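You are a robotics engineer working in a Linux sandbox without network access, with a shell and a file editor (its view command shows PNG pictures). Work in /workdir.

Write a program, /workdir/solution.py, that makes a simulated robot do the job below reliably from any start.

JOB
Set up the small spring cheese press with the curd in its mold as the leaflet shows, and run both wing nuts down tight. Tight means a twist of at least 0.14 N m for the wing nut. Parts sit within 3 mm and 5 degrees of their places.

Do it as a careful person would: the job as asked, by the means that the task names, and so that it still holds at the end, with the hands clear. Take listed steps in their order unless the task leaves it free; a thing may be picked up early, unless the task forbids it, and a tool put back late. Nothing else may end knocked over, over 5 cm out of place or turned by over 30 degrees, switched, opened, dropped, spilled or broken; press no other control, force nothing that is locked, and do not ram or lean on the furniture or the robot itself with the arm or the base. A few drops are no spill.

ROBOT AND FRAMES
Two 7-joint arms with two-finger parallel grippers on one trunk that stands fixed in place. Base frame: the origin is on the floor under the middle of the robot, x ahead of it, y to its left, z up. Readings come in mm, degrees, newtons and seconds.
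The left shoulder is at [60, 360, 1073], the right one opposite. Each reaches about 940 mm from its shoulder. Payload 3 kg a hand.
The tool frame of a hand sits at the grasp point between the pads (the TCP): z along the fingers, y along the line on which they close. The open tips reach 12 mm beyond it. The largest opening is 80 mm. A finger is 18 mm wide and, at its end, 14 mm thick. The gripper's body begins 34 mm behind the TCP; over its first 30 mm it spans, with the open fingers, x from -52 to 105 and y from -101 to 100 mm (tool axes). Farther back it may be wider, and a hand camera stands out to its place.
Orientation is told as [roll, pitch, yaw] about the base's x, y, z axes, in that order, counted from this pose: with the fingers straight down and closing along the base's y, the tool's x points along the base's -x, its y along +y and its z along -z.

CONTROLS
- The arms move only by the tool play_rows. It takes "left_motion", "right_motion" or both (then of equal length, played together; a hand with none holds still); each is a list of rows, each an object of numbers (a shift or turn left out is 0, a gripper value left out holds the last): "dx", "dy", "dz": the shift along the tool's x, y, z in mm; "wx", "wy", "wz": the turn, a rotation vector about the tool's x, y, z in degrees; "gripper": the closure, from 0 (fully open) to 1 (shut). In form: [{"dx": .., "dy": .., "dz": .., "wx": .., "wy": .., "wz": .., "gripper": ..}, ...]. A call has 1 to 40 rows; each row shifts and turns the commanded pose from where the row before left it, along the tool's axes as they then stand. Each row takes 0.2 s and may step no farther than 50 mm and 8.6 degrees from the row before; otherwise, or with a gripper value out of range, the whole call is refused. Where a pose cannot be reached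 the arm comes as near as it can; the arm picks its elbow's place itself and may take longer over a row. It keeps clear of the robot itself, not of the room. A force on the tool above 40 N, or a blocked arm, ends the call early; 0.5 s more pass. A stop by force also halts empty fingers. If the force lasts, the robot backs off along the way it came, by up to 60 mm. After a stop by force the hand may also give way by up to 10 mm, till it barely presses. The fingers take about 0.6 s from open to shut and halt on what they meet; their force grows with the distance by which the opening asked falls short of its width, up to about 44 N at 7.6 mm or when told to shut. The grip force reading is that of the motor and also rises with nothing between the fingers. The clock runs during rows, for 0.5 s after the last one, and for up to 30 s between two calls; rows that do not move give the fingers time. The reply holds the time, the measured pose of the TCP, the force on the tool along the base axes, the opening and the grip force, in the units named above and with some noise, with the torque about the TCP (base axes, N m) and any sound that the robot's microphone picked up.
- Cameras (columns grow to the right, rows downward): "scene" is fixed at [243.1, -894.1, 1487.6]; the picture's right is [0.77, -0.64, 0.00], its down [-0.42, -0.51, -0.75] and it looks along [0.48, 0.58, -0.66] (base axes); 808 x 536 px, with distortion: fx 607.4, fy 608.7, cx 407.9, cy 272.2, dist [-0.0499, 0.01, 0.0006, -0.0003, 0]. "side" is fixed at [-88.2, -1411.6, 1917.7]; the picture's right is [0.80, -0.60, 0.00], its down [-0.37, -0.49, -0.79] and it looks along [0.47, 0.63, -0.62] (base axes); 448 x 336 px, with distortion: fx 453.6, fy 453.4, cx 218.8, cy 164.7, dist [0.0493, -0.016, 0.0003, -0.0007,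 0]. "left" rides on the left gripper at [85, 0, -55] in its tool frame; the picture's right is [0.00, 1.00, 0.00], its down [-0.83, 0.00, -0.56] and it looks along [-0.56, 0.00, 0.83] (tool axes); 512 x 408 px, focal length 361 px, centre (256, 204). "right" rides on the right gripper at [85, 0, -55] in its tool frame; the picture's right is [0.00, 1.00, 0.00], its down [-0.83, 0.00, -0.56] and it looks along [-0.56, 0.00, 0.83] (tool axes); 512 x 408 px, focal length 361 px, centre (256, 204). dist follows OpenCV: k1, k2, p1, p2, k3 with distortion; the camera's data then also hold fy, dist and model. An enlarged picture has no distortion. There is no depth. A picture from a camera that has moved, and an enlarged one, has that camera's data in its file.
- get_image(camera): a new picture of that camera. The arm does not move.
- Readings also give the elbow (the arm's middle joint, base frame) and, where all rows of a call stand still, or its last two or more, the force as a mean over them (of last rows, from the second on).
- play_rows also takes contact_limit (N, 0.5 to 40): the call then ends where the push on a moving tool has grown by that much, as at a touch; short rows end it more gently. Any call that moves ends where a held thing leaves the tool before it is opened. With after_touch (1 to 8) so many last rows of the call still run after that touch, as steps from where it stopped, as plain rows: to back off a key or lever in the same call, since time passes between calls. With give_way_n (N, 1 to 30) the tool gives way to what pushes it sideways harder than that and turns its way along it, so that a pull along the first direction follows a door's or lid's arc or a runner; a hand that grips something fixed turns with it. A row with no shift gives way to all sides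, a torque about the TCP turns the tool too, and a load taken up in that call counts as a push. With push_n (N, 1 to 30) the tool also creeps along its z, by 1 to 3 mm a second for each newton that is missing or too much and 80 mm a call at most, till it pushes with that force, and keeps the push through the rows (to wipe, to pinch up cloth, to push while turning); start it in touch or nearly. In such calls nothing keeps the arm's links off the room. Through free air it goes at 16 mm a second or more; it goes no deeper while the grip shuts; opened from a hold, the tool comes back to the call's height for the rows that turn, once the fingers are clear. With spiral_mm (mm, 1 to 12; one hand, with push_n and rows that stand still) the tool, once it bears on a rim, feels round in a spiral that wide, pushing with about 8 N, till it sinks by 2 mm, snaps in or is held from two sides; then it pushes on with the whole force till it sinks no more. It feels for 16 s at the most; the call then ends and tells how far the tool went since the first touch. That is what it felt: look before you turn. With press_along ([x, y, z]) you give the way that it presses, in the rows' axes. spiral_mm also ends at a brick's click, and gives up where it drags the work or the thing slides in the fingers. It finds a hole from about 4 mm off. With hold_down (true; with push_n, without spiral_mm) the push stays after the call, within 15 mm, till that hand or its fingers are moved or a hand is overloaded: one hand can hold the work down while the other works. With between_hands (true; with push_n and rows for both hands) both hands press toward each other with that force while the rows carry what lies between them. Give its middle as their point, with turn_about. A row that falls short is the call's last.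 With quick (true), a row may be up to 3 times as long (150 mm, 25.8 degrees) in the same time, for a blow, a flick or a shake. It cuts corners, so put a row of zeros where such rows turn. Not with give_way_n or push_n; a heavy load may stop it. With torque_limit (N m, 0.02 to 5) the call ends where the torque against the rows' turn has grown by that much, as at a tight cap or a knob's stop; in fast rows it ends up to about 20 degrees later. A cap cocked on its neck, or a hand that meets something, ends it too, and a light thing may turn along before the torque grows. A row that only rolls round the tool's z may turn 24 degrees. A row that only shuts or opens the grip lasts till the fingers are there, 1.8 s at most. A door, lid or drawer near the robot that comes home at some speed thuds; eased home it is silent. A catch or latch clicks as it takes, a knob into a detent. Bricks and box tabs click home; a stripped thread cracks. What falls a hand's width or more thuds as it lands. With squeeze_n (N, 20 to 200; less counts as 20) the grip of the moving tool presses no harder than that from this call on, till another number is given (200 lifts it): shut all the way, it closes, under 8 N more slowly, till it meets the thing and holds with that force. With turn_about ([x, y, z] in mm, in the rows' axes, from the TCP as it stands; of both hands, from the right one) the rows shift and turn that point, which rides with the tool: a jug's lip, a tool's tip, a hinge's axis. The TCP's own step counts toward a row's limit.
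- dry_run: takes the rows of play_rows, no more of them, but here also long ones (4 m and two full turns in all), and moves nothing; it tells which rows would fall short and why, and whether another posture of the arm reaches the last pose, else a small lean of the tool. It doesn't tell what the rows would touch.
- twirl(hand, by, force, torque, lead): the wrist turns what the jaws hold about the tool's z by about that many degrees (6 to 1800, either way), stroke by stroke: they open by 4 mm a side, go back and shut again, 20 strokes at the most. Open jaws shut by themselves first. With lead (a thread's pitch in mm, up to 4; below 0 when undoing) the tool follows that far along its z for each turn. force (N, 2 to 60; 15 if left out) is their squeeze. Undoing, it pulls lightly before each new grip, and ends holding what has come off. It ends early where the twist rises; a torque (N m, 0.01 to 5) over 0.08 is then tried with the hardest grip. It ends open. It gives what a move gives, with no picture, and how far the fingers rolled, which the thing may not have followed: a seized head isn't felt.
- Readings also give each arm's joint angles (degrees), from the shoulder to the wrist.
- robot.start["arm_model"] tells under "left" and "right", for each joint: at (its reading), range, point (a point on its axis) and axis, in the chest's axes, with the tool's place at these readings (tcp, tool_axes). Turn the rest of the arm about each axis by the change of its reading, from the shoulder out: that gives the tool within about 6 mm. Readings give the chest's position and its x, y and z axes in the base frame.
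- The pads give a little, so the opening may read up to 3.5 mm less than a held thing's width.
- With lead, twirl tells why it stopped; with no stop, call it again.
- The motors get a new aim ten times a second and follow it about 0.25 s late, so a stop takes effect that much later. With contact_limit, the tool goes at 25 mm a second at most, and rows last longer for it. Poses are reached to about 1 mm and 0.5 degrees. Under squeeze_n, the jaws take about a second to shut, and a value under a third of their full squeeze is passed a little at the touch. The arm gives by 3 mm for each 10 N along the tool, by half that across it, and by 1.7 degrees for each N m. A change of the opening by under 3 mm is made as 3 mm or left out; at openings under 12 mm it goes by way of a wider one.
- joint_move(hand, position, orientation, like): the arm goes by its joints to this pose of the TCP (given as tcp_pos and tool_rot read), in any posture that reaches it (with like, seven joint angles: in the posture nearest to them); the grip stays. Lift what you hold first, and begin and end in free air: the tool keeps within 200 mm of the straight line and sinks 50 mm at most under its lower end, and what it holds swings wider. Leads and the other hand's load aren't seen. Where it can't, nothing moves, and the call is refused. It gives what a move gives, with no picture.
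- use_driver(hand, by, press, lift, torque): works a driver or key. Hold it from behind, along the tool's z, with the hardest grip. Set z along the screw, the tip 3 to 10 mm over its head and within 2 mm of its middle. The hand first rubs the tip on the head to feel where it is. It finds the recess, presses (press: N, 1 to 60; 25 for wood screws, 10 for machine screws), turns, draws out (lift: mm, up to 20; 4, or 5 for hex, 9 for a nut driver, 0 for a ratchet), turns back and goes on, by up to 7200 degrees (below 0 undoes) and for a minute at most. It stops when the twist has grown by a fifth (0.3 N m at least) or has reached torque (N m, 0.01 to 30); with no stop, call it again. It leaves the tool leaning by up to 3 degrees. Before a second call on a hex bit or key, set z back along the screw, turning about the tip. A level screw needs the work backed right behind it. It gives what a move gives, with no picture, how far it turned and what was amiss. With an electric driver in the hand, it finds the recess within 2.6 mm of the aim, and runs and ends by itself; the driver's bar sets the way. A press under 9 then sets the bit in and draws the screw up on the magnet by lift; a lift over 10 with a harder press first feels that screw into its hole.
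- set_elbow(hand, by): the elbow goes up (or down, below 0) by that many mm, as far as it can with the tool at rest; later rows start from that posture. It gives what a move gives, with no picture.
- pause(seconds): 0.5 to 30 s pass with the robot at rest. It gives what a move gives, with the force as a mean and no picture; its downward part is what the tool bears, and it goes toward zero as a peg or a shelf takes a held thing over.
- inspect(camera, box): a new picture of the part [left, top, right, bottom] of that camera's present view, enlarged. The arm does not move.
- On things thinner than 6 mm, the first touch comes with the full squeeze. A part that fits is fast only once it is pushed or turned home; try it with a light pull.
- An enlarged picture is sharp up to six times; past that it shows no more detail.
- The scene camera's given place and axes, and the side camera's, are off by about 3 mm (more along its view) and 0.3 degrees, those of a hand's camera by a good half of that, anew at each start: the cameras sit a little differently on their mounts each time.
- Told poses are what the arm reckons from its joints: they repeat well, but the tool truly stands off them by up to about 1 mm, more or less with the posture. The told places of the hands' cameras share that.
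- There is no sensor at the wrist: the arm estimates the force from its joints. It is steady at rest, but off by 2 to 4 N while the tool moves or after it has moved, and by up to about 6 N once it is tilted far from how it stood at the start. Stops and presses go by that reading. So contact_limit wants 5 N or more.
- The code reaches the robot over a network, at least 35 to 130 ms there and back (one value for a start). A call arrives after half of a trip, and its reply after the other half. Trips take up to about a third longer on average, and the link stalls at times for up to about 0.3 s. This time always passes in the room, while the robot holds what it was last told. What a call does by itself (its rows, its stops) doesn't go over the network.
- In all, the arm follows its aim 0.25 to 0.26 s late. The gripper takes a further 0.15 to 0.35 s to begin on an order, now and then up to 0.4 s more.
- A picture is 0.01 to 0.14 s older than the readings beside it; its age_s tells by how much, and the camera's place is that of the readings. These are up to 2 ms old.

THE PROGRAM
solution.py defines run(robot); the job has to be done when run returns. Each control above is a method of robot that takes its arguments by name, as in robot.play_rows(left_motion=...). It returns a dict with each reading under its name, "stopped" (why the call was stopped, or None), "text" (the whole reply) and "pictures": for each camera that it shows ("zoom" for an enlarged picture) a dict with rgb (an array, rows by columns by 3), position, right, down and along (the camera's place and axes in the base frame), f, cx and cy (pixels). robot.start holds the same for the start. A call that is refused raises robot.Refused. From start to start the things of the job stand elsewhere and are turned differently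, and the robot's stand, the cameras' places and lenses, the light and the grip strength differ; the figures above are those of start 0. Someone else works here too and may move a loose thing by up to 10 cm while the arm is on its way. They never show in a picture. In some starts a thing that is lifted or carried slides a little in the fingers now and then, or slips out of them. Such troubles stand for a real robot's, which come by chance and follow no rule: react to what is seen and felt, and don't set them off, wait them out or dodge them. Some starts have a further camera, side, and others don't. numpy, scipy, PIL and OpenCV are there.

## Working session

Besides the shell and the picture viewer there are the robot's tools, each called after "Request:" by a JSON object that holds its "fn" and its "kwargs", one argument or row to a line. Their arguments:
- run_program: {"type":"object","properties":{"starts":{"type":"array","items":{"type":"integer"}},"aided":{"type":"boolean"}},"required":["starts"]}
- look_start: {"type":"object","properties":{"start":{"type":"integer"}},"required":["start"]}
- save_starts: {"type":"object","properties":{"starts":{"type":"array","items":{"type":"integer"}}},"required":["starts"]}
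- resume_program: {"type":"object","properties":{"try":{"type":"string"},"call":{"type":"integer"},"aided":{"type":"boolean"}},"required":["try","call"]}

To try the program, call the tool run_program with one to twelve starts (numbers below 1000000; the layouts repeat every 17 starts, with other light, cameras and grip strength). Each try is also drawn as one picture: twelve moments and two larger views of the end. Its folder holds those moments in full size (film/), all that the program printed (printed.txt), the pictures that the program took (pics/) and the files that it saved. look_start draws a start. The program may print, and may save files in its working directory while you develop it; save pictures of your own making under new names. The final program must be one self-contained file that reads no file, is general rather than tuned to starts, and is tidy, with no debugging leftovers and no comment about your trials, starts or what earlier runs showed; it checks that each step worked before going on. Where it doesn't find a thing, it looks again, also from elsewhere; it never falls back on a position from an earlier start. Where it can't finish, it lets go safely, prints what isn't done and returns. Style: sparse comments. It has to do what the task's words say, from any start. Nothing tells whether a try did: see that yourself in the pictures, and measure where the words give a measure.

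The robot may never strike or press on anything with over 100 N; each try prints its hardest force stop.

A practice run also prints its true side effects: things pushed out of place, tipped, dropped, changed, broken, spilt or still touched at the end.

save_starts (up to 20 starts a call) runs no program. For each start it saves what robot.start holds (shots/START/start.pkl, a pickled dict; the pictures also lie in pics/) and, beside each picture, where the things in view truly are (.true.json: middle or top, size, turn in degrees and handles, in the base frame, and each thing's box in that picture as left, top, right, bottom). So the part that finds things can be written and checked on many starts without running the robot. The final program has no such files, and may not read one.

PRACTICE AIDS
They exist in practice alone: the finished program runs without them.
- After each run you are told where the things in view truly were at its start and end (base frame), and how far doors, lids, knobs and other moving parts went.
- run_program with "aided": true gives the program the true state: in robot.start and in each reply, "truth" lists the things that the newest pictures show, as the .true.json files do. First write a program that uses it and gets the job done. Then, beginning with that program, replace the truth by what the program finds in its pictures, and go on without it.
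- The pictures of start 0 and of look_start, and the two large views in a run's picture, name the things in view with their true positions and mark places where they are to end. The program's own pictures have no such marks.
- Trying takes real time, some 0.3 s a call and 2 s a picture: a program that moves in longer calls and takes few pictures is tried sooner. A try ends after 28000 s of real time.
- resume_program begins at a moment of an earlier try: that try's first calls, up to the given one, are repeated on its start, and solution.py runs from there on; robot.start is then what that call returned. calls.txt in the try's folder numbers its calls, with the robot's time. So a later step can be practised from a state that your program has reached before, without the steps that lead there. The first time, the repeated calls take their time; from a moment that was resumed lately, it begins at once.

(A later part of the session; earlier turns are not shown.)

```bash
cd /workdir; ls runs/035_start57; cut -c1-200 runs/035_start57/log.txt | head -150
```

```text
calls.txt
cp_base.pkl
cp_dish.pkl
cp_look.pkl
d
film
film.png
log.txt
pics
printed.txt
solution.py
    0 == look
    4     elbow raised from [-44, -29, 28, 143, 15, 64, -25] to [-35, -28, 20, 143, 10, 63, -22]
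   24 calibrated left [-2.42  1.82  2.27] 0.79 offset [-0.39  0.07 -0.55]
   36     elbow raised from [4, 45, 37, 67, -45, 103, -34] to [18, 40, 14, 68, -32, 97, -40]
   53 calibrated right [-1.97  1.28  0.48] 0.82 offset [-0.43 -0.32  0.3 ]
   82     elbow raised from [5, 42, 16, 100, -39, 42, -72] to [17, 40, 2, 101, -27, 38, -79]
   84   recognise #1 nut 0.68 [ 677.  -241.7  753.6] y170 l90.2 mid [ 678.8 -231.5  753.5] moved [-1.1 -0.6  3.9]
   89     elbow raised from [13, 33, -27, 126, -49, 25, -53] to [6, 31, -19, 125, -55, 28, -50]
   92     SHORT 2.0 deg r [ 668.5 -581.2  793.1] y89 s34.7 err [ 1.4 -0.7  7.6] F [-3.7, 2.2, 14.3] M 0.07 w 79.6 0.1 q [0, 41, -16, 107, -46, 32, -61] 
   93     SHORT 1.8 deg r [ 664.6 -580.2  778.3] y91 s34.2 err [-2.5  0.3 -7.2] F [0.9, 2.5, 0.9] M -0.01 w 79.9 0.1 q [-1, 43, -14, 105, -44, 34, -64] 
  100   recognise #2 spring 0.31 [ 734.3 -593.   753. ] y0 l96.7 mid [ 734.4 -606.9  751.4] moved [ 19.8 -23.2 -20.5]
  114   recognise #3 spring 0.47 [884.9 165.5 743.2] y-0 l0.2 mid [885.  165.4 757.2] moved [-0.4  1.2 -2.1]
  161   recognise #4 nut 0.64 [ 615.6 -599.6  753.9] y38 l90.3 mid [ 622.  -607.6  753.9] moved [-0.9 -0.5 -0.3]
  161 table 744.1 real 209
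  161   have curd board [ 760. -464.  759.] l0 y-90
  161   have mold board [760.  86. 755.] l0 y-90
  161   have base [ 850. -207.  823.] l0 y-3
  161   have bar [ 755. -463.  777.] l0 y-90
  161   have dish [773. 212. 766.] l1 y0
  161   have mold [798.  51. 787.] l0 y-0
  161   have curd [ 839. -384.  779.] l3 y0
  161   have follower [ 919. -417.  761.] l0 y-0
  161   have pusher [ 818. -511.  773.] l1 y-0
  161   have cup [628.  91. 749.] l2 y-0
  161   have cup [ 685. -374.  765.] l2 y0
  161   have washer [ 686. -494.  768.] l4 y-0
  161   have washer [686.  57. 767.] l4 y-0
  161   have nut [ 679. -232.  754.] l90 y170
  161   have spring [ 734. -607.  751.] l97 y0
  161   have spring [885. 165. 757.] l0 y-0
  161   have nut [ 622. -608.  754.] l90 y38
  162 CHECKPOINT look time 162.5 real 210
  162 == base
  162   haul from cost 37.6 ('[ 850.  -207.4  744.1] y-3 l0.0', '[ 710.8 -167.8  744.1] y-14 l0.0', '1.0') 0.3s
  162   plan nut n57 right grasp 1.2 [ 679.  -230.7  758.4] y80 s9.8 open 52 -> stage 0.6 [ 655.2 -286.2  757.6] y-30 s4.0 fall 0.0 lean 96 1.0s
  171     elbow raised from [-22, 46, 32, 98, -20, 39, -63] to [-9, 42, 17, 99, -2, 37, -74]
  174     elbow raised from [-6, 32, 19, 119, -2, 26, -67] to [-6, 32, 19, 119, -2, 26, -67]
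  174   recognise #5 nut 0.69 [ 677.6 -241.5  754.8] y170 l90.7 mid [ 679.4 -231.4  754.7] moved [0.6 0.1 1.2]
  174   plan nut n60 right grasp 0.2 [ 679.6 -230.5  759.6] y80 s9.3 open 52 -> stage 0.6 [ 655.2 -286.2  757.6] y-30 s4.0 fall 0.0 lean 96 1.6s
  181     elbow raised from [-7, 37, 18, 110, -4, 31, -69] to [-7, 37, 18, 110, -4, 31, -69]
  181   confirm moved [-0.04 -0.22  0.22]
  182     grip 52.5 r [ 680.  -231.1  807.5] y80 s9.3 err [0. 0. 0.] F [-0.1, 0.8, 0.3] M -0.05 w 52.0 0.1 q [-7, 37, 18, 110, -4, 31, -69] 
  186     lowered True 0.1 over the level F [-0.5 -0.3 -0.2]
  188     grip 0.0 r [ 679.7 -230.1  759.8] y80 s9.1 err [0.1 0.7 0.3] F [0.5, -1.1, -0.6] M -0.15 w 38.1 20.7 q [-5, 43, 16, 108, -5, 26, -68] 
  189   feel #7 nut 0.75 shift [ 0.18 -0.09  0.15] turn [-0.3  0.1 -0.1] w 38.1 20.5
  189   plan nut n1 right grasp 0.0 [ 679.7 -230.5  785.2] y80 s9.1 open 0 -> stage 0.6 [ 655.2 -287.4  757.7] y-60 s4.0 fall 0.0 lean 96 0.6s
  199     elbow raised from [30, 38, -21, 115, 20, 28, 55] to [23, 37, -15, 115, 11, 27, 61]
  199   feel #8 nut 0.75 shift [ 0.08 -0.01 -0.09] turn [-0.  -0.2  0.1] w 38.1 19.9
  202     lowered True 1.5 over the level F [-0.6 -1.4  2.2]
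  204     grip 47.1 r [ 654.9 -288.1  758.2] y-60 s4.0 err [-0.3 -0.7  0.3] F [-0.9, -1.6, 3.4] M 0.01 w 47.3 1.3 q [22, 39, -14, 114, 12, 25, 60] 
  210     elbow raised from [24, 37, -15, 111, 10, 31, 62] to [24, 37, -15, 111, 10, 31, 62]
  214     elbow raised from [20, 28, -17, 122, 10, 29, 55] to [20, 28, -17, 122, 10, 29, 55]
  214   recognise #9 nut 0.56 [ 645.7 -278.5  753.6] y30 l90.4 mid [ 650.9 -287.4  753.5] moved [-2.9 -1.3 -0.8]
  214   haul from cost 37.6 ('[ 850.  -207.4  744.1] y-3 l0.0', '[ 700.9 -167.3  744.1] y-14 l0.0', '1.0') 0.2s
  214   plan nut n76 right grasp 1.7 [ 652.9 -290.7  758.9] y-60 s26.4 open 52 -> stage 3.1 [690.  -12.  774.1] y90 s32.0 fall 0.0 lean 32 1.6s
  222   recognise #10 nut 0.60 [ 645.6 -278.5  753.3] y30 l90.5 mid [ 650.8 -287.4  753.2] moved [-0.1 -0.  -0.3]
  222   plan nut n77 right grasp 1.7 [ 652.8 -290.8  758.9] y-60 s26.5 open 52 -> stage 3.1 [713.3 -12.2 774.2] y75 s32.0 fall 0.0 lean 32 1.5s
  227   confirm moved [ 0.13  0.05 -0.08]
  229     grip 52.5 r [ 653.2 -291.6  806.4] y-60 s26.4 err [ 0.4 -0.8 -0.3] F [-0.9, -1.3, -0.9] M -0.12 w 52.0 0.1 q [3, 37, -2, 104, 29, 55, 40] 
  234     STOP r [ 653.5 -290.9  761. ] y-60 s26.6 err [ 1.  -1.   3.7] F [-0.9, -1.4, -0.8] M -0.02 w 52.0 0.1 q [2, 43, -1, 102, 31, 52, 38] ["stopped in row 10 (right hand): the force on the tool c
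  234     lowered False 4.2 over the level F [-0.9 -1.4 -0.8]
  236     STOP r [ 653.5 -290.9  761. ] y-60 s26.6 err [ 1.  -1.  -0.5] F [-0.8, -1.3, -1.4] M 0.04 w 25.2 1.7 q [2, 43, -1, 102, 31, 52, 38] ['stopped in row 1 (right hand): the held thing left the t
  236     grip 0.0 r [ 653.5 -290.9  761. ] y-60 s26.6 err [0. 0. 0.] F [-0.8, -1.3, -1.4] M 0.04 w 25.2 1.7 q [2, 43, -1, 102, 31, 52, 38] ['stopped in row 1 (right hand): the held thing left the too
  237     grip 52.5 r [ 653.4 -290.8  761. ] y-60 s26.6 err [-0.1  0.1  0. ] F [-0.9, -1.1, -1.9] M 0.04 w 52.4 0.0 q [2, 43, -1, 102, 31, 52, 38] 
  237 TROUBLE the jaws did not close on the nut as they should
  243   haul from cost 37.6 ('[ 850.  -207.4  744.1] y-3 l0.0', '[ 700.9 -167.3  744.1] y-14 l0.0', '1.0') 0.3s
  243   plan nut n76 right grasp 2.3 [ 652.9 -290.7  758.9] y-60 s26.3 open 52 -> stage 3.1 [678.  -12.4 774.3] y90 s32.0 fall 0.0 lean 32 1.6s
  250   recognise #12 nut 0.58 [ 646.2 -265.7  753.2] y66 l90.0 mid [ 655.6 -269.9  753.2] moved [ 4.7 17.4  0.1]
  250   plan nut n87 right grasp 2.5 [ 658.6 -271.2  758.3] y156 s18.0 open 52 -> stage 3.0 [ 641.2 -294.3  762.3] y105 s48.0 fall 0.0 lean 24 2.7s
  263     elbow raised from [-23, 38, 28, 108, -11, 54, -145] to [-14, 35, 19, 108, -3, 53, -150]
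  266     elbow raised from [-8, 38, 21, 100, -3, 57, -143] to [3, 37, 8, 100, 6, 58, -149]
  266   recognise #13 nut 0.67 [ 645.3 -264.5  753.7] y66 l89.4 mid [ 654.7 -268.7  753.8] moved [-0.9  1.2  0.6]
  266   plan nut n88 right grasp 0.8 [ 658.  -270.1  758.6] y156 s21.4 open 52 -> stage 2.9 [ 642.  -282.7  762.4] y90 s44.0 fall 0.0 lean 24 1.5s
  271   confirm moved [ 0.04 -0.11  0.18]
  275     grip 52.5 r [ 657.7 -270.3  807.2] y156 s21.4 err [-0.3 -0.1 -0.1] F [-0.9, -0.2, -1.5] M -0.09 w 52.0 0.1 q [-1, 41, 8, 97, 5, 60, -153] 
  281     STOP r [ 658.  -269.6  760.3] y156 s21.3 err [0.  0.4 3.4] F [-1.9, -0.1, -0.1] M -0.02 w 52.0 0.1 q [0, 46, 7, 95, 6, 56, -155] ["stopped in row 9 (right hand): the force on the tool change
  281     lowered False 3.5 over the level F [-1.9 -0.1 -0.1]
  283     grip 0.0 r [ 658.  -269.5  760.4] y156 s21.3 err [ 0.   0.5 -0. ] F [-1.6, -0.4, -0.2] M -0.01 w 36.4 20.0 q [0, 46, 7, 95, 6, 56, -155] 
  284     STOP r [ 657.6 -270.3  778.2] y156 s21.6 err [-0.4 -0.3 -7.2] F [-0.5, 0.8, -2.7] M 0.04 w 23.8 0.0 q [0, 44, 7, 96, 6, 58, -154] ['stopped in row 3 (right hand): the held thing left the too
  284 TROUBLE stopped in row 3 (right hand): the held thing left the tool; the commanded pose is now the measured one
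  289     grip 45.4 r [ 657.6 -270.2  778.1] y156 s21.6 err [ 0.   0.1 -0.1] F [-0.6, 0.6, -2.2] M 0.03 w 45.2 0.1 q [0, 44, 7, 96, 6, 58, -154] 
  292 SEARCH nut [ 645.2  -264.68  744.13]
  312   recognise #15 nut 0.67 [ 647.5 -263.1  753.6] y70 l90.2 mid [ 657.1 -266.7  753.6] moved [0.8 1.1 0.5]
  312   haul from cost 37.6 ('[ 850.  -207.4  744.1] y-3 l0.0', '[ 727.5 -147.7  744.1] y-22 l0.0', '1.0') 0.4s
  312   plan nut n71 right grasp 1.8 [ 659.6 -267.6  758.5] y159 s10.2 open 52 -> stage 3.3 [ 654.  -282.7  762.4] y90 s48.0 fall 0.0 lean 32 1.2s
  320     elbow raised from [-7, 38, 21, 104, -10, 47, -141] to [3, 36, 8, 104, 0, 47, -148]
  322   recognise #16 nut 0.67 [ 647.1 -263.4  754. ] y69 l89.3 mid [ 656.8 -266.9  754.1] moved [-0.3 -0.3  0.5]
  322   plan nut n77 right grasp 2.3 [ 659.5 -267.9  759. ] y160 s13.3 open 52 -> stage 3.0 [ 654.  -282.6  762.3] y90 s48.0 fall 0.0 lean 28 1.6s
  327   confirm moved [0.06 0.05 0.06]
  330     grip 52.5 r [ 659.7 -268.1  806.9] y160 s13.4 err [ 0.2 -0.2 -0.5] F [-0.6, 0.4, -0.5] M 0.09 w 52.0 0.0 q [0, 37, 8, 103, 1, 51, -153] 
  333     lowered True 1.0 over the level F [-0.3  0.7  1.7]
  335     grip 0.0 r [ 659.7 -268.2  760. ] y160 s13.3 err [ 0.2 -0.3  0.4] F [-0.3, 0.9, 1.0] M 0.02 w 36.7 20.4 q [0, 43, 8, 102, 0, 46, -153] 
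  337   feel #18 nut 0.76 shift [ 0.08 -0.08 -0.26] turn [ 0.2 -0.7  0.2] w 36.7 20.2
  337   plan nut n1 right grasp 0.0 [ 659.5 -268.1  784.8] y160 s13.3 open 0 -> stage 3.1 [ 665.  -282.2  762.8] y105 s48.0 fall 0.0 lean 29 2.4s
  345     elbow raised from [36, 44, -21, 106, -47, 47, -46] to [29, 43, -13, 106, -53, 50, -43]
  345   feel #19 nut 0.72 shift [ 0.16  0.   -0.08] turn [ 0.2  0.5 -0.2] w 36.7 20.3
  349     lowered True 0.7 over the level F [2.7 1.9 3.8]
  350     grip 45.7 r [ 664.5 -282.4  762. ] y105 s47.7 err [-0.5 -0.2 -0.3] F [1.4, 1.4, 1.5] M 0.01 w 45.6 0.0 q [29, 45, -13, 104, -53, 49, -41] 
  356   recognise #20 nut 0.57 [ 664.6 -278.5  745. ] y-5 l0.4 mid [ 664.7 -278.5  755.3] moved [-1.6  6.5 -2.9]
  356   haul from cost 37.6 ('[ 850.  -207.4  744.1] y-3 l0.0', '[ 700.9 -167.3  744.1] y-14 l0.0', '1.0') 0.3s
  356   plan base n35 right grasp 0.8 [ 775.1 -203.2  893.6] y87 s4.0 open 22 -> final 0.2 [ 628.  -149.7  893.6] y76 s4.0 fall 0.0 lean 0 0.0s
  365   recognise #21 base 0.63 [ 851.3 -205.4  744.1] y-3 l0.0 mid [ 851.3 -205.4  823.4] moved [ 1.3  2.  -0. ]
  365   plan base n35 right grasp 0.9 [ 776.2 -201.5  893.6] y57 s8.0 open 22 -> final 0.1 [ 627.8 -149.8  893.6] y46 s8.0 fall 0.0 lean 0 0.0s
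  370   recognise #22 base 0.62 [ 852.1 -205.6  744.1] y-3 l0.0 mid [ 852.1 -205.6  823.4] moved [ 0.8 -0.3  0. ]
  370   plan base n35 right grasp 0.7 [ 777.3 -201.2  893.6] y72 s4.0 open 22 -> final 0.4 [ 628.1 -149.3  893.6] y61 s4.0 fall 0.0 lean 0 0.0s
  377     grip 22.0 r [ 777.  -201.3  947.6] y72 s4.2 err [-0.3 -0.1 -0.1] F [0.3, -1.0, -0.3] M 0.05 w 23.5 0.0 q [12, 42, 1, 73, -4, 66, -56] 
  383     lowered True 0.4 over the level F [ 0.7  1.5 -1.4]
  384     grip 0.0 r [ 777.3 -200.9  893.7] y72 s4.0 err [-0.5  0.1 -0.4] F [-1.3, 0.6, -0.8] M 0.13 w 7.1 42.0 q [13, 46, 0, 75, -3, 60, -57] 
  390     grip 16.1 r [ 630.7 -147.3  893.6] y62 s4.0 err [-0.4  0.8 -0.5] F [-0.1, -0.2, 0.1] M 0.02 w 16.3 0.0 q [21, 24, 0, 111, -3, 46, -38] 
  398   recognise #23 base 0.63 [ 702.7 -166.5  744.1] y-13 l0.0 mid [ 702.7 -166.5  823.4] moved [-0.9 -1.5 -0. ]
  398   haul from cost 1.0 False 0.0s
  399 CHECKPOINT base time 399.4 real 477
  399 == dish
  399   plan dish n63 left grasp 1.5 [772.6 259.5 778.3] y0 s3.2 open 16 -> final 1.7 [ 700.6 -119.5  784.1] y2 s4.0 fall 0.0 lean 0 0.1s
  410   guide #24 rod 0.62 [ 630.8 -149.9  903.7] y-13 l0.1 moved [ 1.18 -0.49  0.11] 
  420     elbow raised from [19, 60, 33, 66, -57, 32, -137] to [29, 56, 16, 68, -38, 26, -145]
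  422     elbow raised from [20, 54, 19, 73, -37, 23, -152] to [27, 52, 8, 74, -22, 20, -160]
  422   guide #25 rod 0.67 [ 774.5 -184.5  902.9] y-13 l0.3 moved [-1.17 -0.96 -0.69] 
  422 TROUBLE the base is not where it was
  428 SEARCH base [ 702.65 -166.46  744.13]
  440     elbow raised from [12, -28, -23, 143, -11, 62, -3] to [0, -26, -11, 144, -5, 62, -8]
  451   plan dish n63 left grasp 1.7 [784.8 258.  778.2] y-15 s3.6 open 16 -> final 1.9 [ 699.7 -119.9  784.1] y2 s4.0 fall 0.0 lean 0 0.2s
  464   guide #26 rod 0.60 [ 631.2 -150.   903.4] y-13 l0.3 moved [ 2.49 -0.26 -0.24] 
  474     elbow raised from [20, 60, 30, 66, -54, 31, -139] to [31, 55, 12, 68, -32, 25, -147]
  476   guide #27 rod 0.70 [ 774.6 -184.4  902.2] y-13 l0.1 moved [-0.11 -0.44 -1.42] 
  476 TROUBLE the base is not where it was
  481 SEARCH base [ 701.7  -166.83  744.13]
  503   plan dish n63 left grasp 1.8 [739.5 245.4 779.2] y45 s2.5 open 16 -> final 1.9 [ 699.9 -119.9  784.1] y2 s4.0 fall 0.0 lean 0 0.1s
  516   guide #28 rod 0.61 [ 630.9 -149.8  903.7] y-13 l0.0 moved [ 1.98 -0.11  0.09] 
  526     elbow raised from [21, 59, 29, 66, -54, 30, -139] to [32, 55, 11, 69, -32, 24, -148]
  528   guide #29 rod 0.68 [ 774.8 -184.2  902.2] y-13 l0.2 moved [-0.08 -0.11 -1.44] 
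  528   plan dish n63 left grasp 2.0 [739.5 245.4 779.2] y45 s2.5 open 16 -> final 2.3 [ 701.  -120.   783.4] y2 s4.0 fall 0.0 lean 0 0.1s
  538     elbow raised from [30, 61, -28, 60, 25, 62, 49] to [25, 59, -18, 60, 15, 60, 52]
  542     elbow raised from [27, 40, -20, 96, 15, 44, 44] to [17, 38, -9, 96, 5, 43, 51]
  542   recognise #30 dish 0.61 [775.  213.5 755.7] y0 l0.1 mid [775.  213.5 766.7] moved [2.1 1.3 0.4]
  542   plan dish n64 left grasp 0.6 [741.4 246.4 779.7] y45 s4.0 open 16 -> final 2.6 [ 701.  -120.   783.4] y2 s4.0 fall 0.0 lean 0 0.1s
  544   confirm moved [ 0.02  0.02 -0.05]
  546     grip 16.0 l [742.2 246.7 823.1] y45 s3.8 err [0.8 0.2 0.4] F [-1.6, 1.0, 0.3] M 0.07 w 15.6 0.1 q [18, 42, -9, 94, 4, 41, 53] 
  552     lowered True 0.4 over the level F [0.1 0.2 1.4]
  553     grip 0.0 l [741.7 246.7 780.1] y45 s3.9 err [0.7 0.1 0.6] F [0.3, 0.6, 1.7] M 0.17 w 3.7 42.2 q [17, 47, -8, 93, 5, 37, 52] 
  554   feel #32 dish 0.52 shift [-1.56  0.31  0.72] turn [ 0.4 -0.5 -0. ] w 3.7 41.9
  554   plan dish n1 left grasp 0.0 [741.2 246.6 804.2] y45 s3.8 open 0 -> stage 2.0 [724.2  49.2 780.3] y0 s4.0 fall 0.0 lean 1 1.0s
  554   plan dish n1 left grasp 0.0 [741.2 246.6 804.2] y45 s3.8 open 0 -> stage 2.0 [724.2  49.2 780.3] y0 s4.0 fall 0.0 lean 1 1.0s
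  564   feel #33 dish 0.52 shift [-0.38  0.22  0.21] turn [-0.2 -0.   0. ] w 3.7 41.8
  570     lowered True 0.1 over the level F [-0.3 -0.4  1.2]
  571     grip 12.7 l [724.1  49.  780.4] y0 s4.1 err [ 1.5 -0.3  1.2] F [-0.4, -0.4, 1.6] M 0.29 w 12.6 0.1 q [24, 53, 1, 81, -4, 41, 28] 
  577   recognise #34 dish 0.59 [725.9   3.2 755.5] y-45 l0.3 mid [726.    3.2 766.5] moved [-0.4  0.7  0.4]
  577   plan dish n120 right grasp 1.2 [726.1 -43.8 779.5] y0 s0.3 open 16 -> final 0.3 [ 691.9 -212.7  783.5] y-13 s0.0 fall 0.0 lean 0 0.0s
  587   guide #35 rod 0.63 [ 629.7 -151.1  905.4] y-13 l0.0 moved [-0.21 -1.47  2.45] 
  591   guide #36 rod 0.67 [ 775.3 -186.   905.6] y-13 l0.1 moved [-0.44 -1.64  2.61] 
```

```bash
cd /workdir; cat src/h_work.py
```

```text
# ---------------------------------------------------------------- handling the parts

# What leads each part into place; the heights over the table of its foot there and where it is first led;
# how far it may be let fall, and how far off centre and aslant it may look once it is seated.
Seat = collections.namedtuple('Seat', 'guide foot mouth fall play lean')
SEATS = {'dish': Seat('rods', RECESS, SLAB, 1.5, 2.8, 1.6), 'mold': Seat('dish', 20, 27, 2, 3, 3), 'curd': Seat('mold', 20, 80, 46, 5.5, 6),
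         'follower': Seat('mold', 62, 80, 6, 3.5, 4.5), 'pusher': Seat('follower', 74, 94, 6, 3.5, 4.5),
         'bar': Seat('rods', 104, ROD_TOP, 8, 3, 3), 'cup': Seat('rod', 118, ROD_TOP, 25, 3, 6),
         'spring': Seat('rod', 120, ROD_TOP, 6, 4, 8), 'washer': Seat('rod', 148, ROD_TOP, 5, 3, 8),
         'nut': Seat('rod', ROD_TOP - 2, ROD_TOP, 1, 3, 6)}
# The curd is only nipped by so much, which should give at least that force; the small parts are squeezed lightly.
CURD_NIP, CURD_FORCE, LIGHT_SQUEEZE, FULL_SQUEEZE = 5.2, 1.7, 20, 200
# Pinched by its wall, the dish looks farther from the camera than it ends up when it is let go.
DISH_SETBACK = np.array([1.6, 0, -0.8])
TRIES, PATIENCE = 9, 4500


class Handler(Looker):
    """Picks things up and puts them down."""

    deadline = PATIENCE

    def carrier(self):
        return next((arm for arm in self.arms if arm.held), None)

    def feel(self, arm):
        """Finds how the held thing sits between the pads."""
        thing = arm.held
        if arm.width < max(arm.held_width - 5, 1) or arm.squeeze < 0.3:
            raise Trouble(f'the {thing.kind} has left the hand')
        near = apply(arm.load, thing.shape.middle) if thing.shape.radius < 45 else np.array([0, 0, 10.0])
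        view = arm.view(apply(arm.tool, near), min(1.15 * thing.shape.radius + 8, 70), past_load=False)
        squash = np.diag([1, arm.squash, 1, 1])
        axes, T = arm.tool[:3, :3], arm.tool @ squash @ arm.load
        starts = [shifted(rotated(T, turn(axes[:, 1], pitch), arm.tool[:3, 3]), axes @ (x, 0, z))
                  for pitch, x, z in itertools.product((0, -15, 15), (0, -4, 4), (0, -4, 4, 9))]
        fits = [Fit(thing.shape, start, [view], (2, 0.4, 2, 3, 6, 3), axes=axes) for start in starts]
        marks = np.array([apply(T, thing.shape.middle), apply(arm.tool, [0, 0, 5])])

        def merit(fit):
            middle, pinch = apply(fit.pose @ np.linalg.inv(T), marks) - marks
            return fit.gain - 0.15 * (max(middle[2] - 2, 0) ** 2 + max(length(pinch[:2]) - 1.5, 0) ** 2)
        stayed = fits[0].refine(1.0, 0.6, 0.4, 0.25)
        slid = best_fit(fits[1:], (2.0, 1.2, 0.7, 0.4, 0.25), merit)
        fit = slid if merit(slid) > 1.15 * merit(stayed) + 0.2 else stayed
        if fit.score < FAINT:
            raise Trouble(f'the {thing.kind} does not show in the hand')
        load = np.linalg.inv(arm.tool @ squash) @ fit.pose
        arm.load = pose(load[:3, 3] + (thing.kind == 'dish') * DISH_SETBACK, Rotation.from_matrix(load[:3, :3]).as_matrix())

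    def shove(self, thing, doubt):
        push = Planner(self.scene, self.arms, thing, None, doubt).shove()
        if not push:
            raise Trouble(f'no hand can take the {thing.kind} where it lies')
        arm, start, stop, end = push
        self.travel(arm, raised(start, 45))
        arm.grip(0)
        arm.settle(raised(start, 20))
        if arm.lower(start[2, 3]):
            arm.follow(arm.track([shifted(arm.aim, (stop - start)[:3, 3])], 4), contact_limit=10)
            thing.pose = shifted(thing.pose, end - thing.middle)
        arm.move(raised(shifted(arm.aim, 3 * unit((start - stop)[:3, 3])), 45))
        arm.grip(FULLY_OPEN)

    def size_up(self, thing, goal, doubt):
        """Looks at a thing from where the hand will come, until the way to take it is settled."""
        grasp = Planner(self.scene, self.arms, thing, goal(), doubt).plan()[0]
        for looks in range(6):
            views = self.examine(thing, grasp.arm, grasp.tool[:3, :3]) if grasp else self.examine(thing)
            self.recognise(thing, views)
            before, grasp = grasp, Planner(self.scene, self.arms, thing, goal(), doubt).plan()[0]
            if not grasp:
                self.shove(thing, doubt)
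            elif before and grasp.arm is before.arm and (looks or apart(grasp.tool, before.tool) < 20):
                return grasp, views
        raise Trouble(f'no hand can take the {thing.kind} where it lies')

    def close_on(self, thing, grasp):
        """Shuts the jaws and tells whether they have the thing; the curd holds badly where it has been dented."""
        arm = grasp.arm
        if thing.kind != 'curd':
            arm.grip(0, squeeze_n=LIGHT_SQUEEZE if thing.shape.radius < 25 else FULL_SQUEEZE)
            arm.squash = 1.0
            return -min(4.5, grasp.width / 2) < arm.width - grasp.width < 2.5
        arm.grip(grasp.width - CURD_NIP - min(len(thing.dents), 2), squeeze_n=FULL_SQUEEZE)
        arm.rest(1.0)
        arm.squash = min((arm.width + 1) / grasp.width, 1.0)
        if arm.squeeze < CURD_FORCE:
            thing.dents.append(arm.tool[:3, 1])
        return arm.squeeze >= CURD_FORCE or len(thing.dents) > 2

    def take(self, thing, goal, doubt):
        grasp, views = self.size_up(thing, goal, doubt)
        arm, seen = grasp.arm, grasp.tool @ grasp.load
        thing.pose = seen
        clear = np.clip(apply(seen, thing.shape.corners)[:, 2].max() - grasp.tool[2, 3] + 20, 12, 45)
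        self.travel(arm, raised(grasp.tool, clear + 25))
        if thing.kind != 'base':
            self.confirm(thing, views + [self.picture(arm, thing)])
        tool = shifted(grasp.tool, thing.middle - apply(seen, thing.shape.middle))
        arm.grip(grasp.opening)
        arm.settle(raised(tool, clear))
        (arm.touch_down if grasp.flat else arm.lower)(tool[2, 3])
        if arm.tool[2, 3] > tool[2, 3] + min(2.5 + 2 * doubt, 5):
            raise Trouble(f'the fingers met something on the way to the {thing.kind}')
        if not self.close_on(thing, grasp):
            arm.grip(grasp.opening)
            raise Trouble(f'the jaws did not close on the {thing.kind} as they should')
        arm.held, arm.load, arm.held_width, arm.source = thing, inverse(arm.tool) @ thing.pose, arm.width, tool
        arm.load[1, 3] -= (inverse(arm.tool) @ tool)[1, 3]
        arm.misses = 0
        return arm

    def pick_up(self, thing, goal, doubt):
        arm = self.take(thing, goal, doubt)
        arm.move(raised(arm.aim, 25))
        self.feel(arm)

    def confirm(self, thing, views):
        """Refines a pose with a last picture that must still show the thing there."""
        fit = Fit(thing.shape, thing.pose, views, (3, 3, 3, 4, 4, 4)).refine(0.7, 0.4, 0.25)
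        if Fit(thing.shape, fit.pose, views[-1:], (1, 1, 0.5, 1, 1, 1)).refine(0.4, 0.25).score < 0.5 * fit.score:
            raise Lost(thing)
        thing.pose = fit.pose

    def line_up(self, arm, goal, doubt):
        """Holds a thing just over the place where it is to be let go; if there is none, where it came from."""
        for _ in range(3):
            release = Planner(self.scene, self.arms, arm.held, goal, doubt).let_go(arm) or Release(0, arm.source, 0.5, False)
            place, rise = release.tool @ arm.load, goal.rise if release.final else 20
            self.travel(arm, raised(release.tool, rise))
            self.feel(arm)
            tool = place @ inverse(arm.load)
            if apart(tool, release.tool) < 4 and length((tool - release.tool)[:3, 3]) < 3:
                arm.settle(raised(tool, rise - 8))
                return release._replace(tool=tool)
        raise Trouble(f'the {arm.held.kind} keeps sliding in the fingers')

    def let_go(self, arm, rest=None):
        thing = arm.held
        thing.pose = arm.tool @ arm.load if rest is None else rest
        arm.held = None
        arm.grip(min(arm.width + 9, FULLY_OPEN))
        arm.move(raised(arm.aim, np.clip(apply(thing.pose, thing.shape.corners)[:, 2].max() - arm.tool[2, 3] + 30, 25, 70)))
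        arm.grip(FULLY_OPEN)
        return thing

    def find_guide(self, arm, guide, axes):
        """Looks at the part that leads the next one, and moves what is known of the press to match."""
        views = self.examine(guide, arm, axes)
        starts = [shifted(guide.pose, (x, y, 0)) for x, y in itertools.product((0, -5, 5), repeat=2)]
        fit = best_fit([Fit(guide.shape, T, views, (4, 4, 1.5, 0.5, 0.5, 2)) for T in starts], (2.0, 1.2, 0.7, 0.4, 0.25))
        if fit.score < SEEN:
            raise Lost(self.scene.base)
        return (fit.pose - guide.pose)[:3, 3]

    def find_seat(self, arm, kind, rod, release):
        """Measures where a part is to go, with the hand turned as it will be there, so that its errors cancel."""
        if not (release and release.final) or (arm.sighted is not None and apart(arm.sighted, release.tool) < 28):
            return
        self.forget_seat()
        scene, guide, axes = self.scene, SEATS[kind].guide, release.tool[:3, :3]
        if guide == 'rods':
            tips = np.array([scene.rod(i).pose[:3, 3] for i in (0, 1)])
            found = tips + [self.find_guide(arm, scene.rod(i), axes) for i in (0, 1)]
            if abs(length(found[1] - found[0]) - length(tips[1] - tips[0])) > 2:
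                raise Lost(scene.base)
            turned = turn(UP, bearing(found[1] - found[0]) - bearing(tips[1] - tips[0]))
            scene.move_press(shifted(rotated(pose(), turned, tips.mean(0)), (found - tips).mean(0)))
        else:
            scene.move_press(pose(self.find_guide(arm, scene.rod(rod) if guide == 'rod' else scene.all(guide)[0], axes)))
        arm.sighted = release.tool

    def forget_seat(self):
        for arm in self.arms:
            arm.sighted = None

    def seat(self, kind, rod):
        """The pose in which a part belongs on the press as it stands now."""
        base, seat = self.scene.base.pose, SEATS[kind]
        if seat.guide in STOCK:
            over = self.scene.all(seat.guide)[0].pose[:2, 3]
        else:
            over = (base if rod is None else self.scene.rod(rod).pose)[:2, 3]
        return pose(np.r_[over, base[2, 3] + seat.foot], turn(UP, bearing(base[:3, 0])))

    def seat_goal(self, kind, rod):
        seat = SEATS[kind]
        poses = spun(self.seat(kind, rod), (0, 180) if kind == 'bar' else ALL_ROUND)
        return Goal(poses, np.zeros(len(poses)), seat.fall, seat.mouth - seat.foot + 12)

    def is_seated(self, thing, rod):
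        miss = apply(thing.pose, thing.shape.height * UP) - apply(self.seat(thing.kind, rod), thing.shape.height * UP)
        return length(miss[:2]) < SEATS[thing.kind].play and abs(miss[2]) < (4.5 if thing.kind in ('curd', 'spring') else 3) and lean(thing.pose) < SEATS[thing.kind].lean

    def check_seat(self, thing, rod, arm=None):
        """Looks whether a part sits right; one that slides down a rod may have caught anywhere on the way."""
        views, seat = self.examine(thing, arm, arm and arm.aim[:3, :3]), SEATS[thing.kind]
        heights = np.r_[-1.7, 0, 1.7, np.arange(4.5, ROD_TOP - seat.foot if seat.mouth == ROD_TOP else 0, 2.5)]
        starts = [shifted(thing.pose, by) for by in itertools.product((0, -1.7, 1.7), (0, -1.7, 1.7), heights)]
        shaded = thing.kind == 'curd'
        thing.pose, score = identify(thing.kind, starts, views, 0.7, shaded=shaded)
        if score < (FAINT if shaded else SURE) or not self.is_seated(thing, rod):
            self.recognise(thing, views)
        if not self.is_seated(thing, rod):
            raise Trouble(f'the {thing.kind} does not sit right')
        thing.placed = True
        if SEATS[thing.kind].guide == 'rod':
            thing.pose = self.seat(thing.kind, rod)

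    def thread_down(self, arm, level):
        """Lowers a part along the rods; where it catches on a ledge or a rim, it is tried a little to each side."""
        line = arm.aim
        for side in (0, 120, 240, 60, 180, 300):
            if arm.lower(level) or arm.tool[2, 3] < level + 3:
                return
            arm.move(shifted(line, 1.4 * heading(side) + (arm.aim[2, 3] + 3 - line[2, 3]) * UP))
        arm.lower(level)

    def insert(self, arm, release, rod):
        kind, seat = arm.held.kind, SEATS[arm.held.kind]
        bottom, mouth = release.tool[2, 3] + np.array([release.fall, seat.mouth - seat.foot])
        if mouth - 4 <= bottom or arm.lower(mouth - 4, 8):
            (self.thread_down if seat.mouth == ROD_TOP else Arm.lower)(arm, bottom)
        if arm.tool[2, 3] > max(bottom + 2.5, mouth - 5):
            arm.misses += 1
            raise Trouble(f'the {kind} does not go in')
        self.check_seat(self.let_go(arm, release.tool @ arm.load), rod, arm)

    def set_down(self, arm, release):
        arm.lower(release.tool[2, 3] + release.fall)
        thing = self.let_go(arm)
        self.recognise(thing, self.examine(thing, arm, arm.aim[:3, :3]))

    def recover(self, trouble, search):
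        print(f'trying again: {trouble}')
        for arm in self.arms:
            arm.rest(1.0)
            if arm.held:
                try:
                    self.feel(arm)
                except Trouble:
                    lost = arm.held
                    lost.pose = arm.tool @ arm.load
                    lost.pose[2, 3] = self.scene.floors(lost.middle, 0)[0]
                    arm.held, trouble = None, Lost(lost)
                    arm.grip(arm.held_width + 9)
            if self.scene and self.headroom(arm, arm.aim, 5) < 15:
                arm.move(raised(arm.aim, 20 - self.headroom(arm, arm.aim, 0).clip(-70, 0)))
            if not arm.held:
                arm.grip(FULLY_OPEN)
        if search and isinstance(trouble, Lost):
            self.find_again(trouble.thing)

    def find_again(self, thing):
        scene, was, rod = self.scene, thing.pose, self.scene.nearest_rod(thing)
        if thing.kind in SEATS and not scene.placed(thing.kind, rod) and length((self.seat(thing.kind, rod) - was)[:2, 3]) < 20:
            try:
                thing.pose = self.seat(thing.kind, rod)
                return self.check_seat(thing, rod)
            except Lost:
                pass
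        known = scene.things
        scene.things = [t for t in known if t is not thing and not (t.placed and thing.kind == 'base')]
        try:
            self.search(thing.kind, was[:3, 3])
        except Trouble:
            scene.things = known
            raise Lost(thing)
        if thing.kind == 'base':
            found = min(spun(scene.base.pose, (0, 180)), key=lambda T: apart(T, was))
            scene.things = known
            scene.move_press(found @ inverse(was))

    def persist(self, step, search=True):
        """Repeats a step, told how much has gone wrong so far, until it reports that it is done."""
        failures, trouble = 0, None
        while failures < TRIES:
            if max(arm.time for arm in self.arms) > self.deadline:
                raise Stuck('it takes too long')
            try:
                if trouble:
                    self.recover(trouble, search)
                trouble = None
                if step(0.6 * failures):
                    return
                failures += 0.25
            except Trouble as error:
                failures, trouble = failures + 1, error
        raise Stuck(trouble or 'there is no headway')
```

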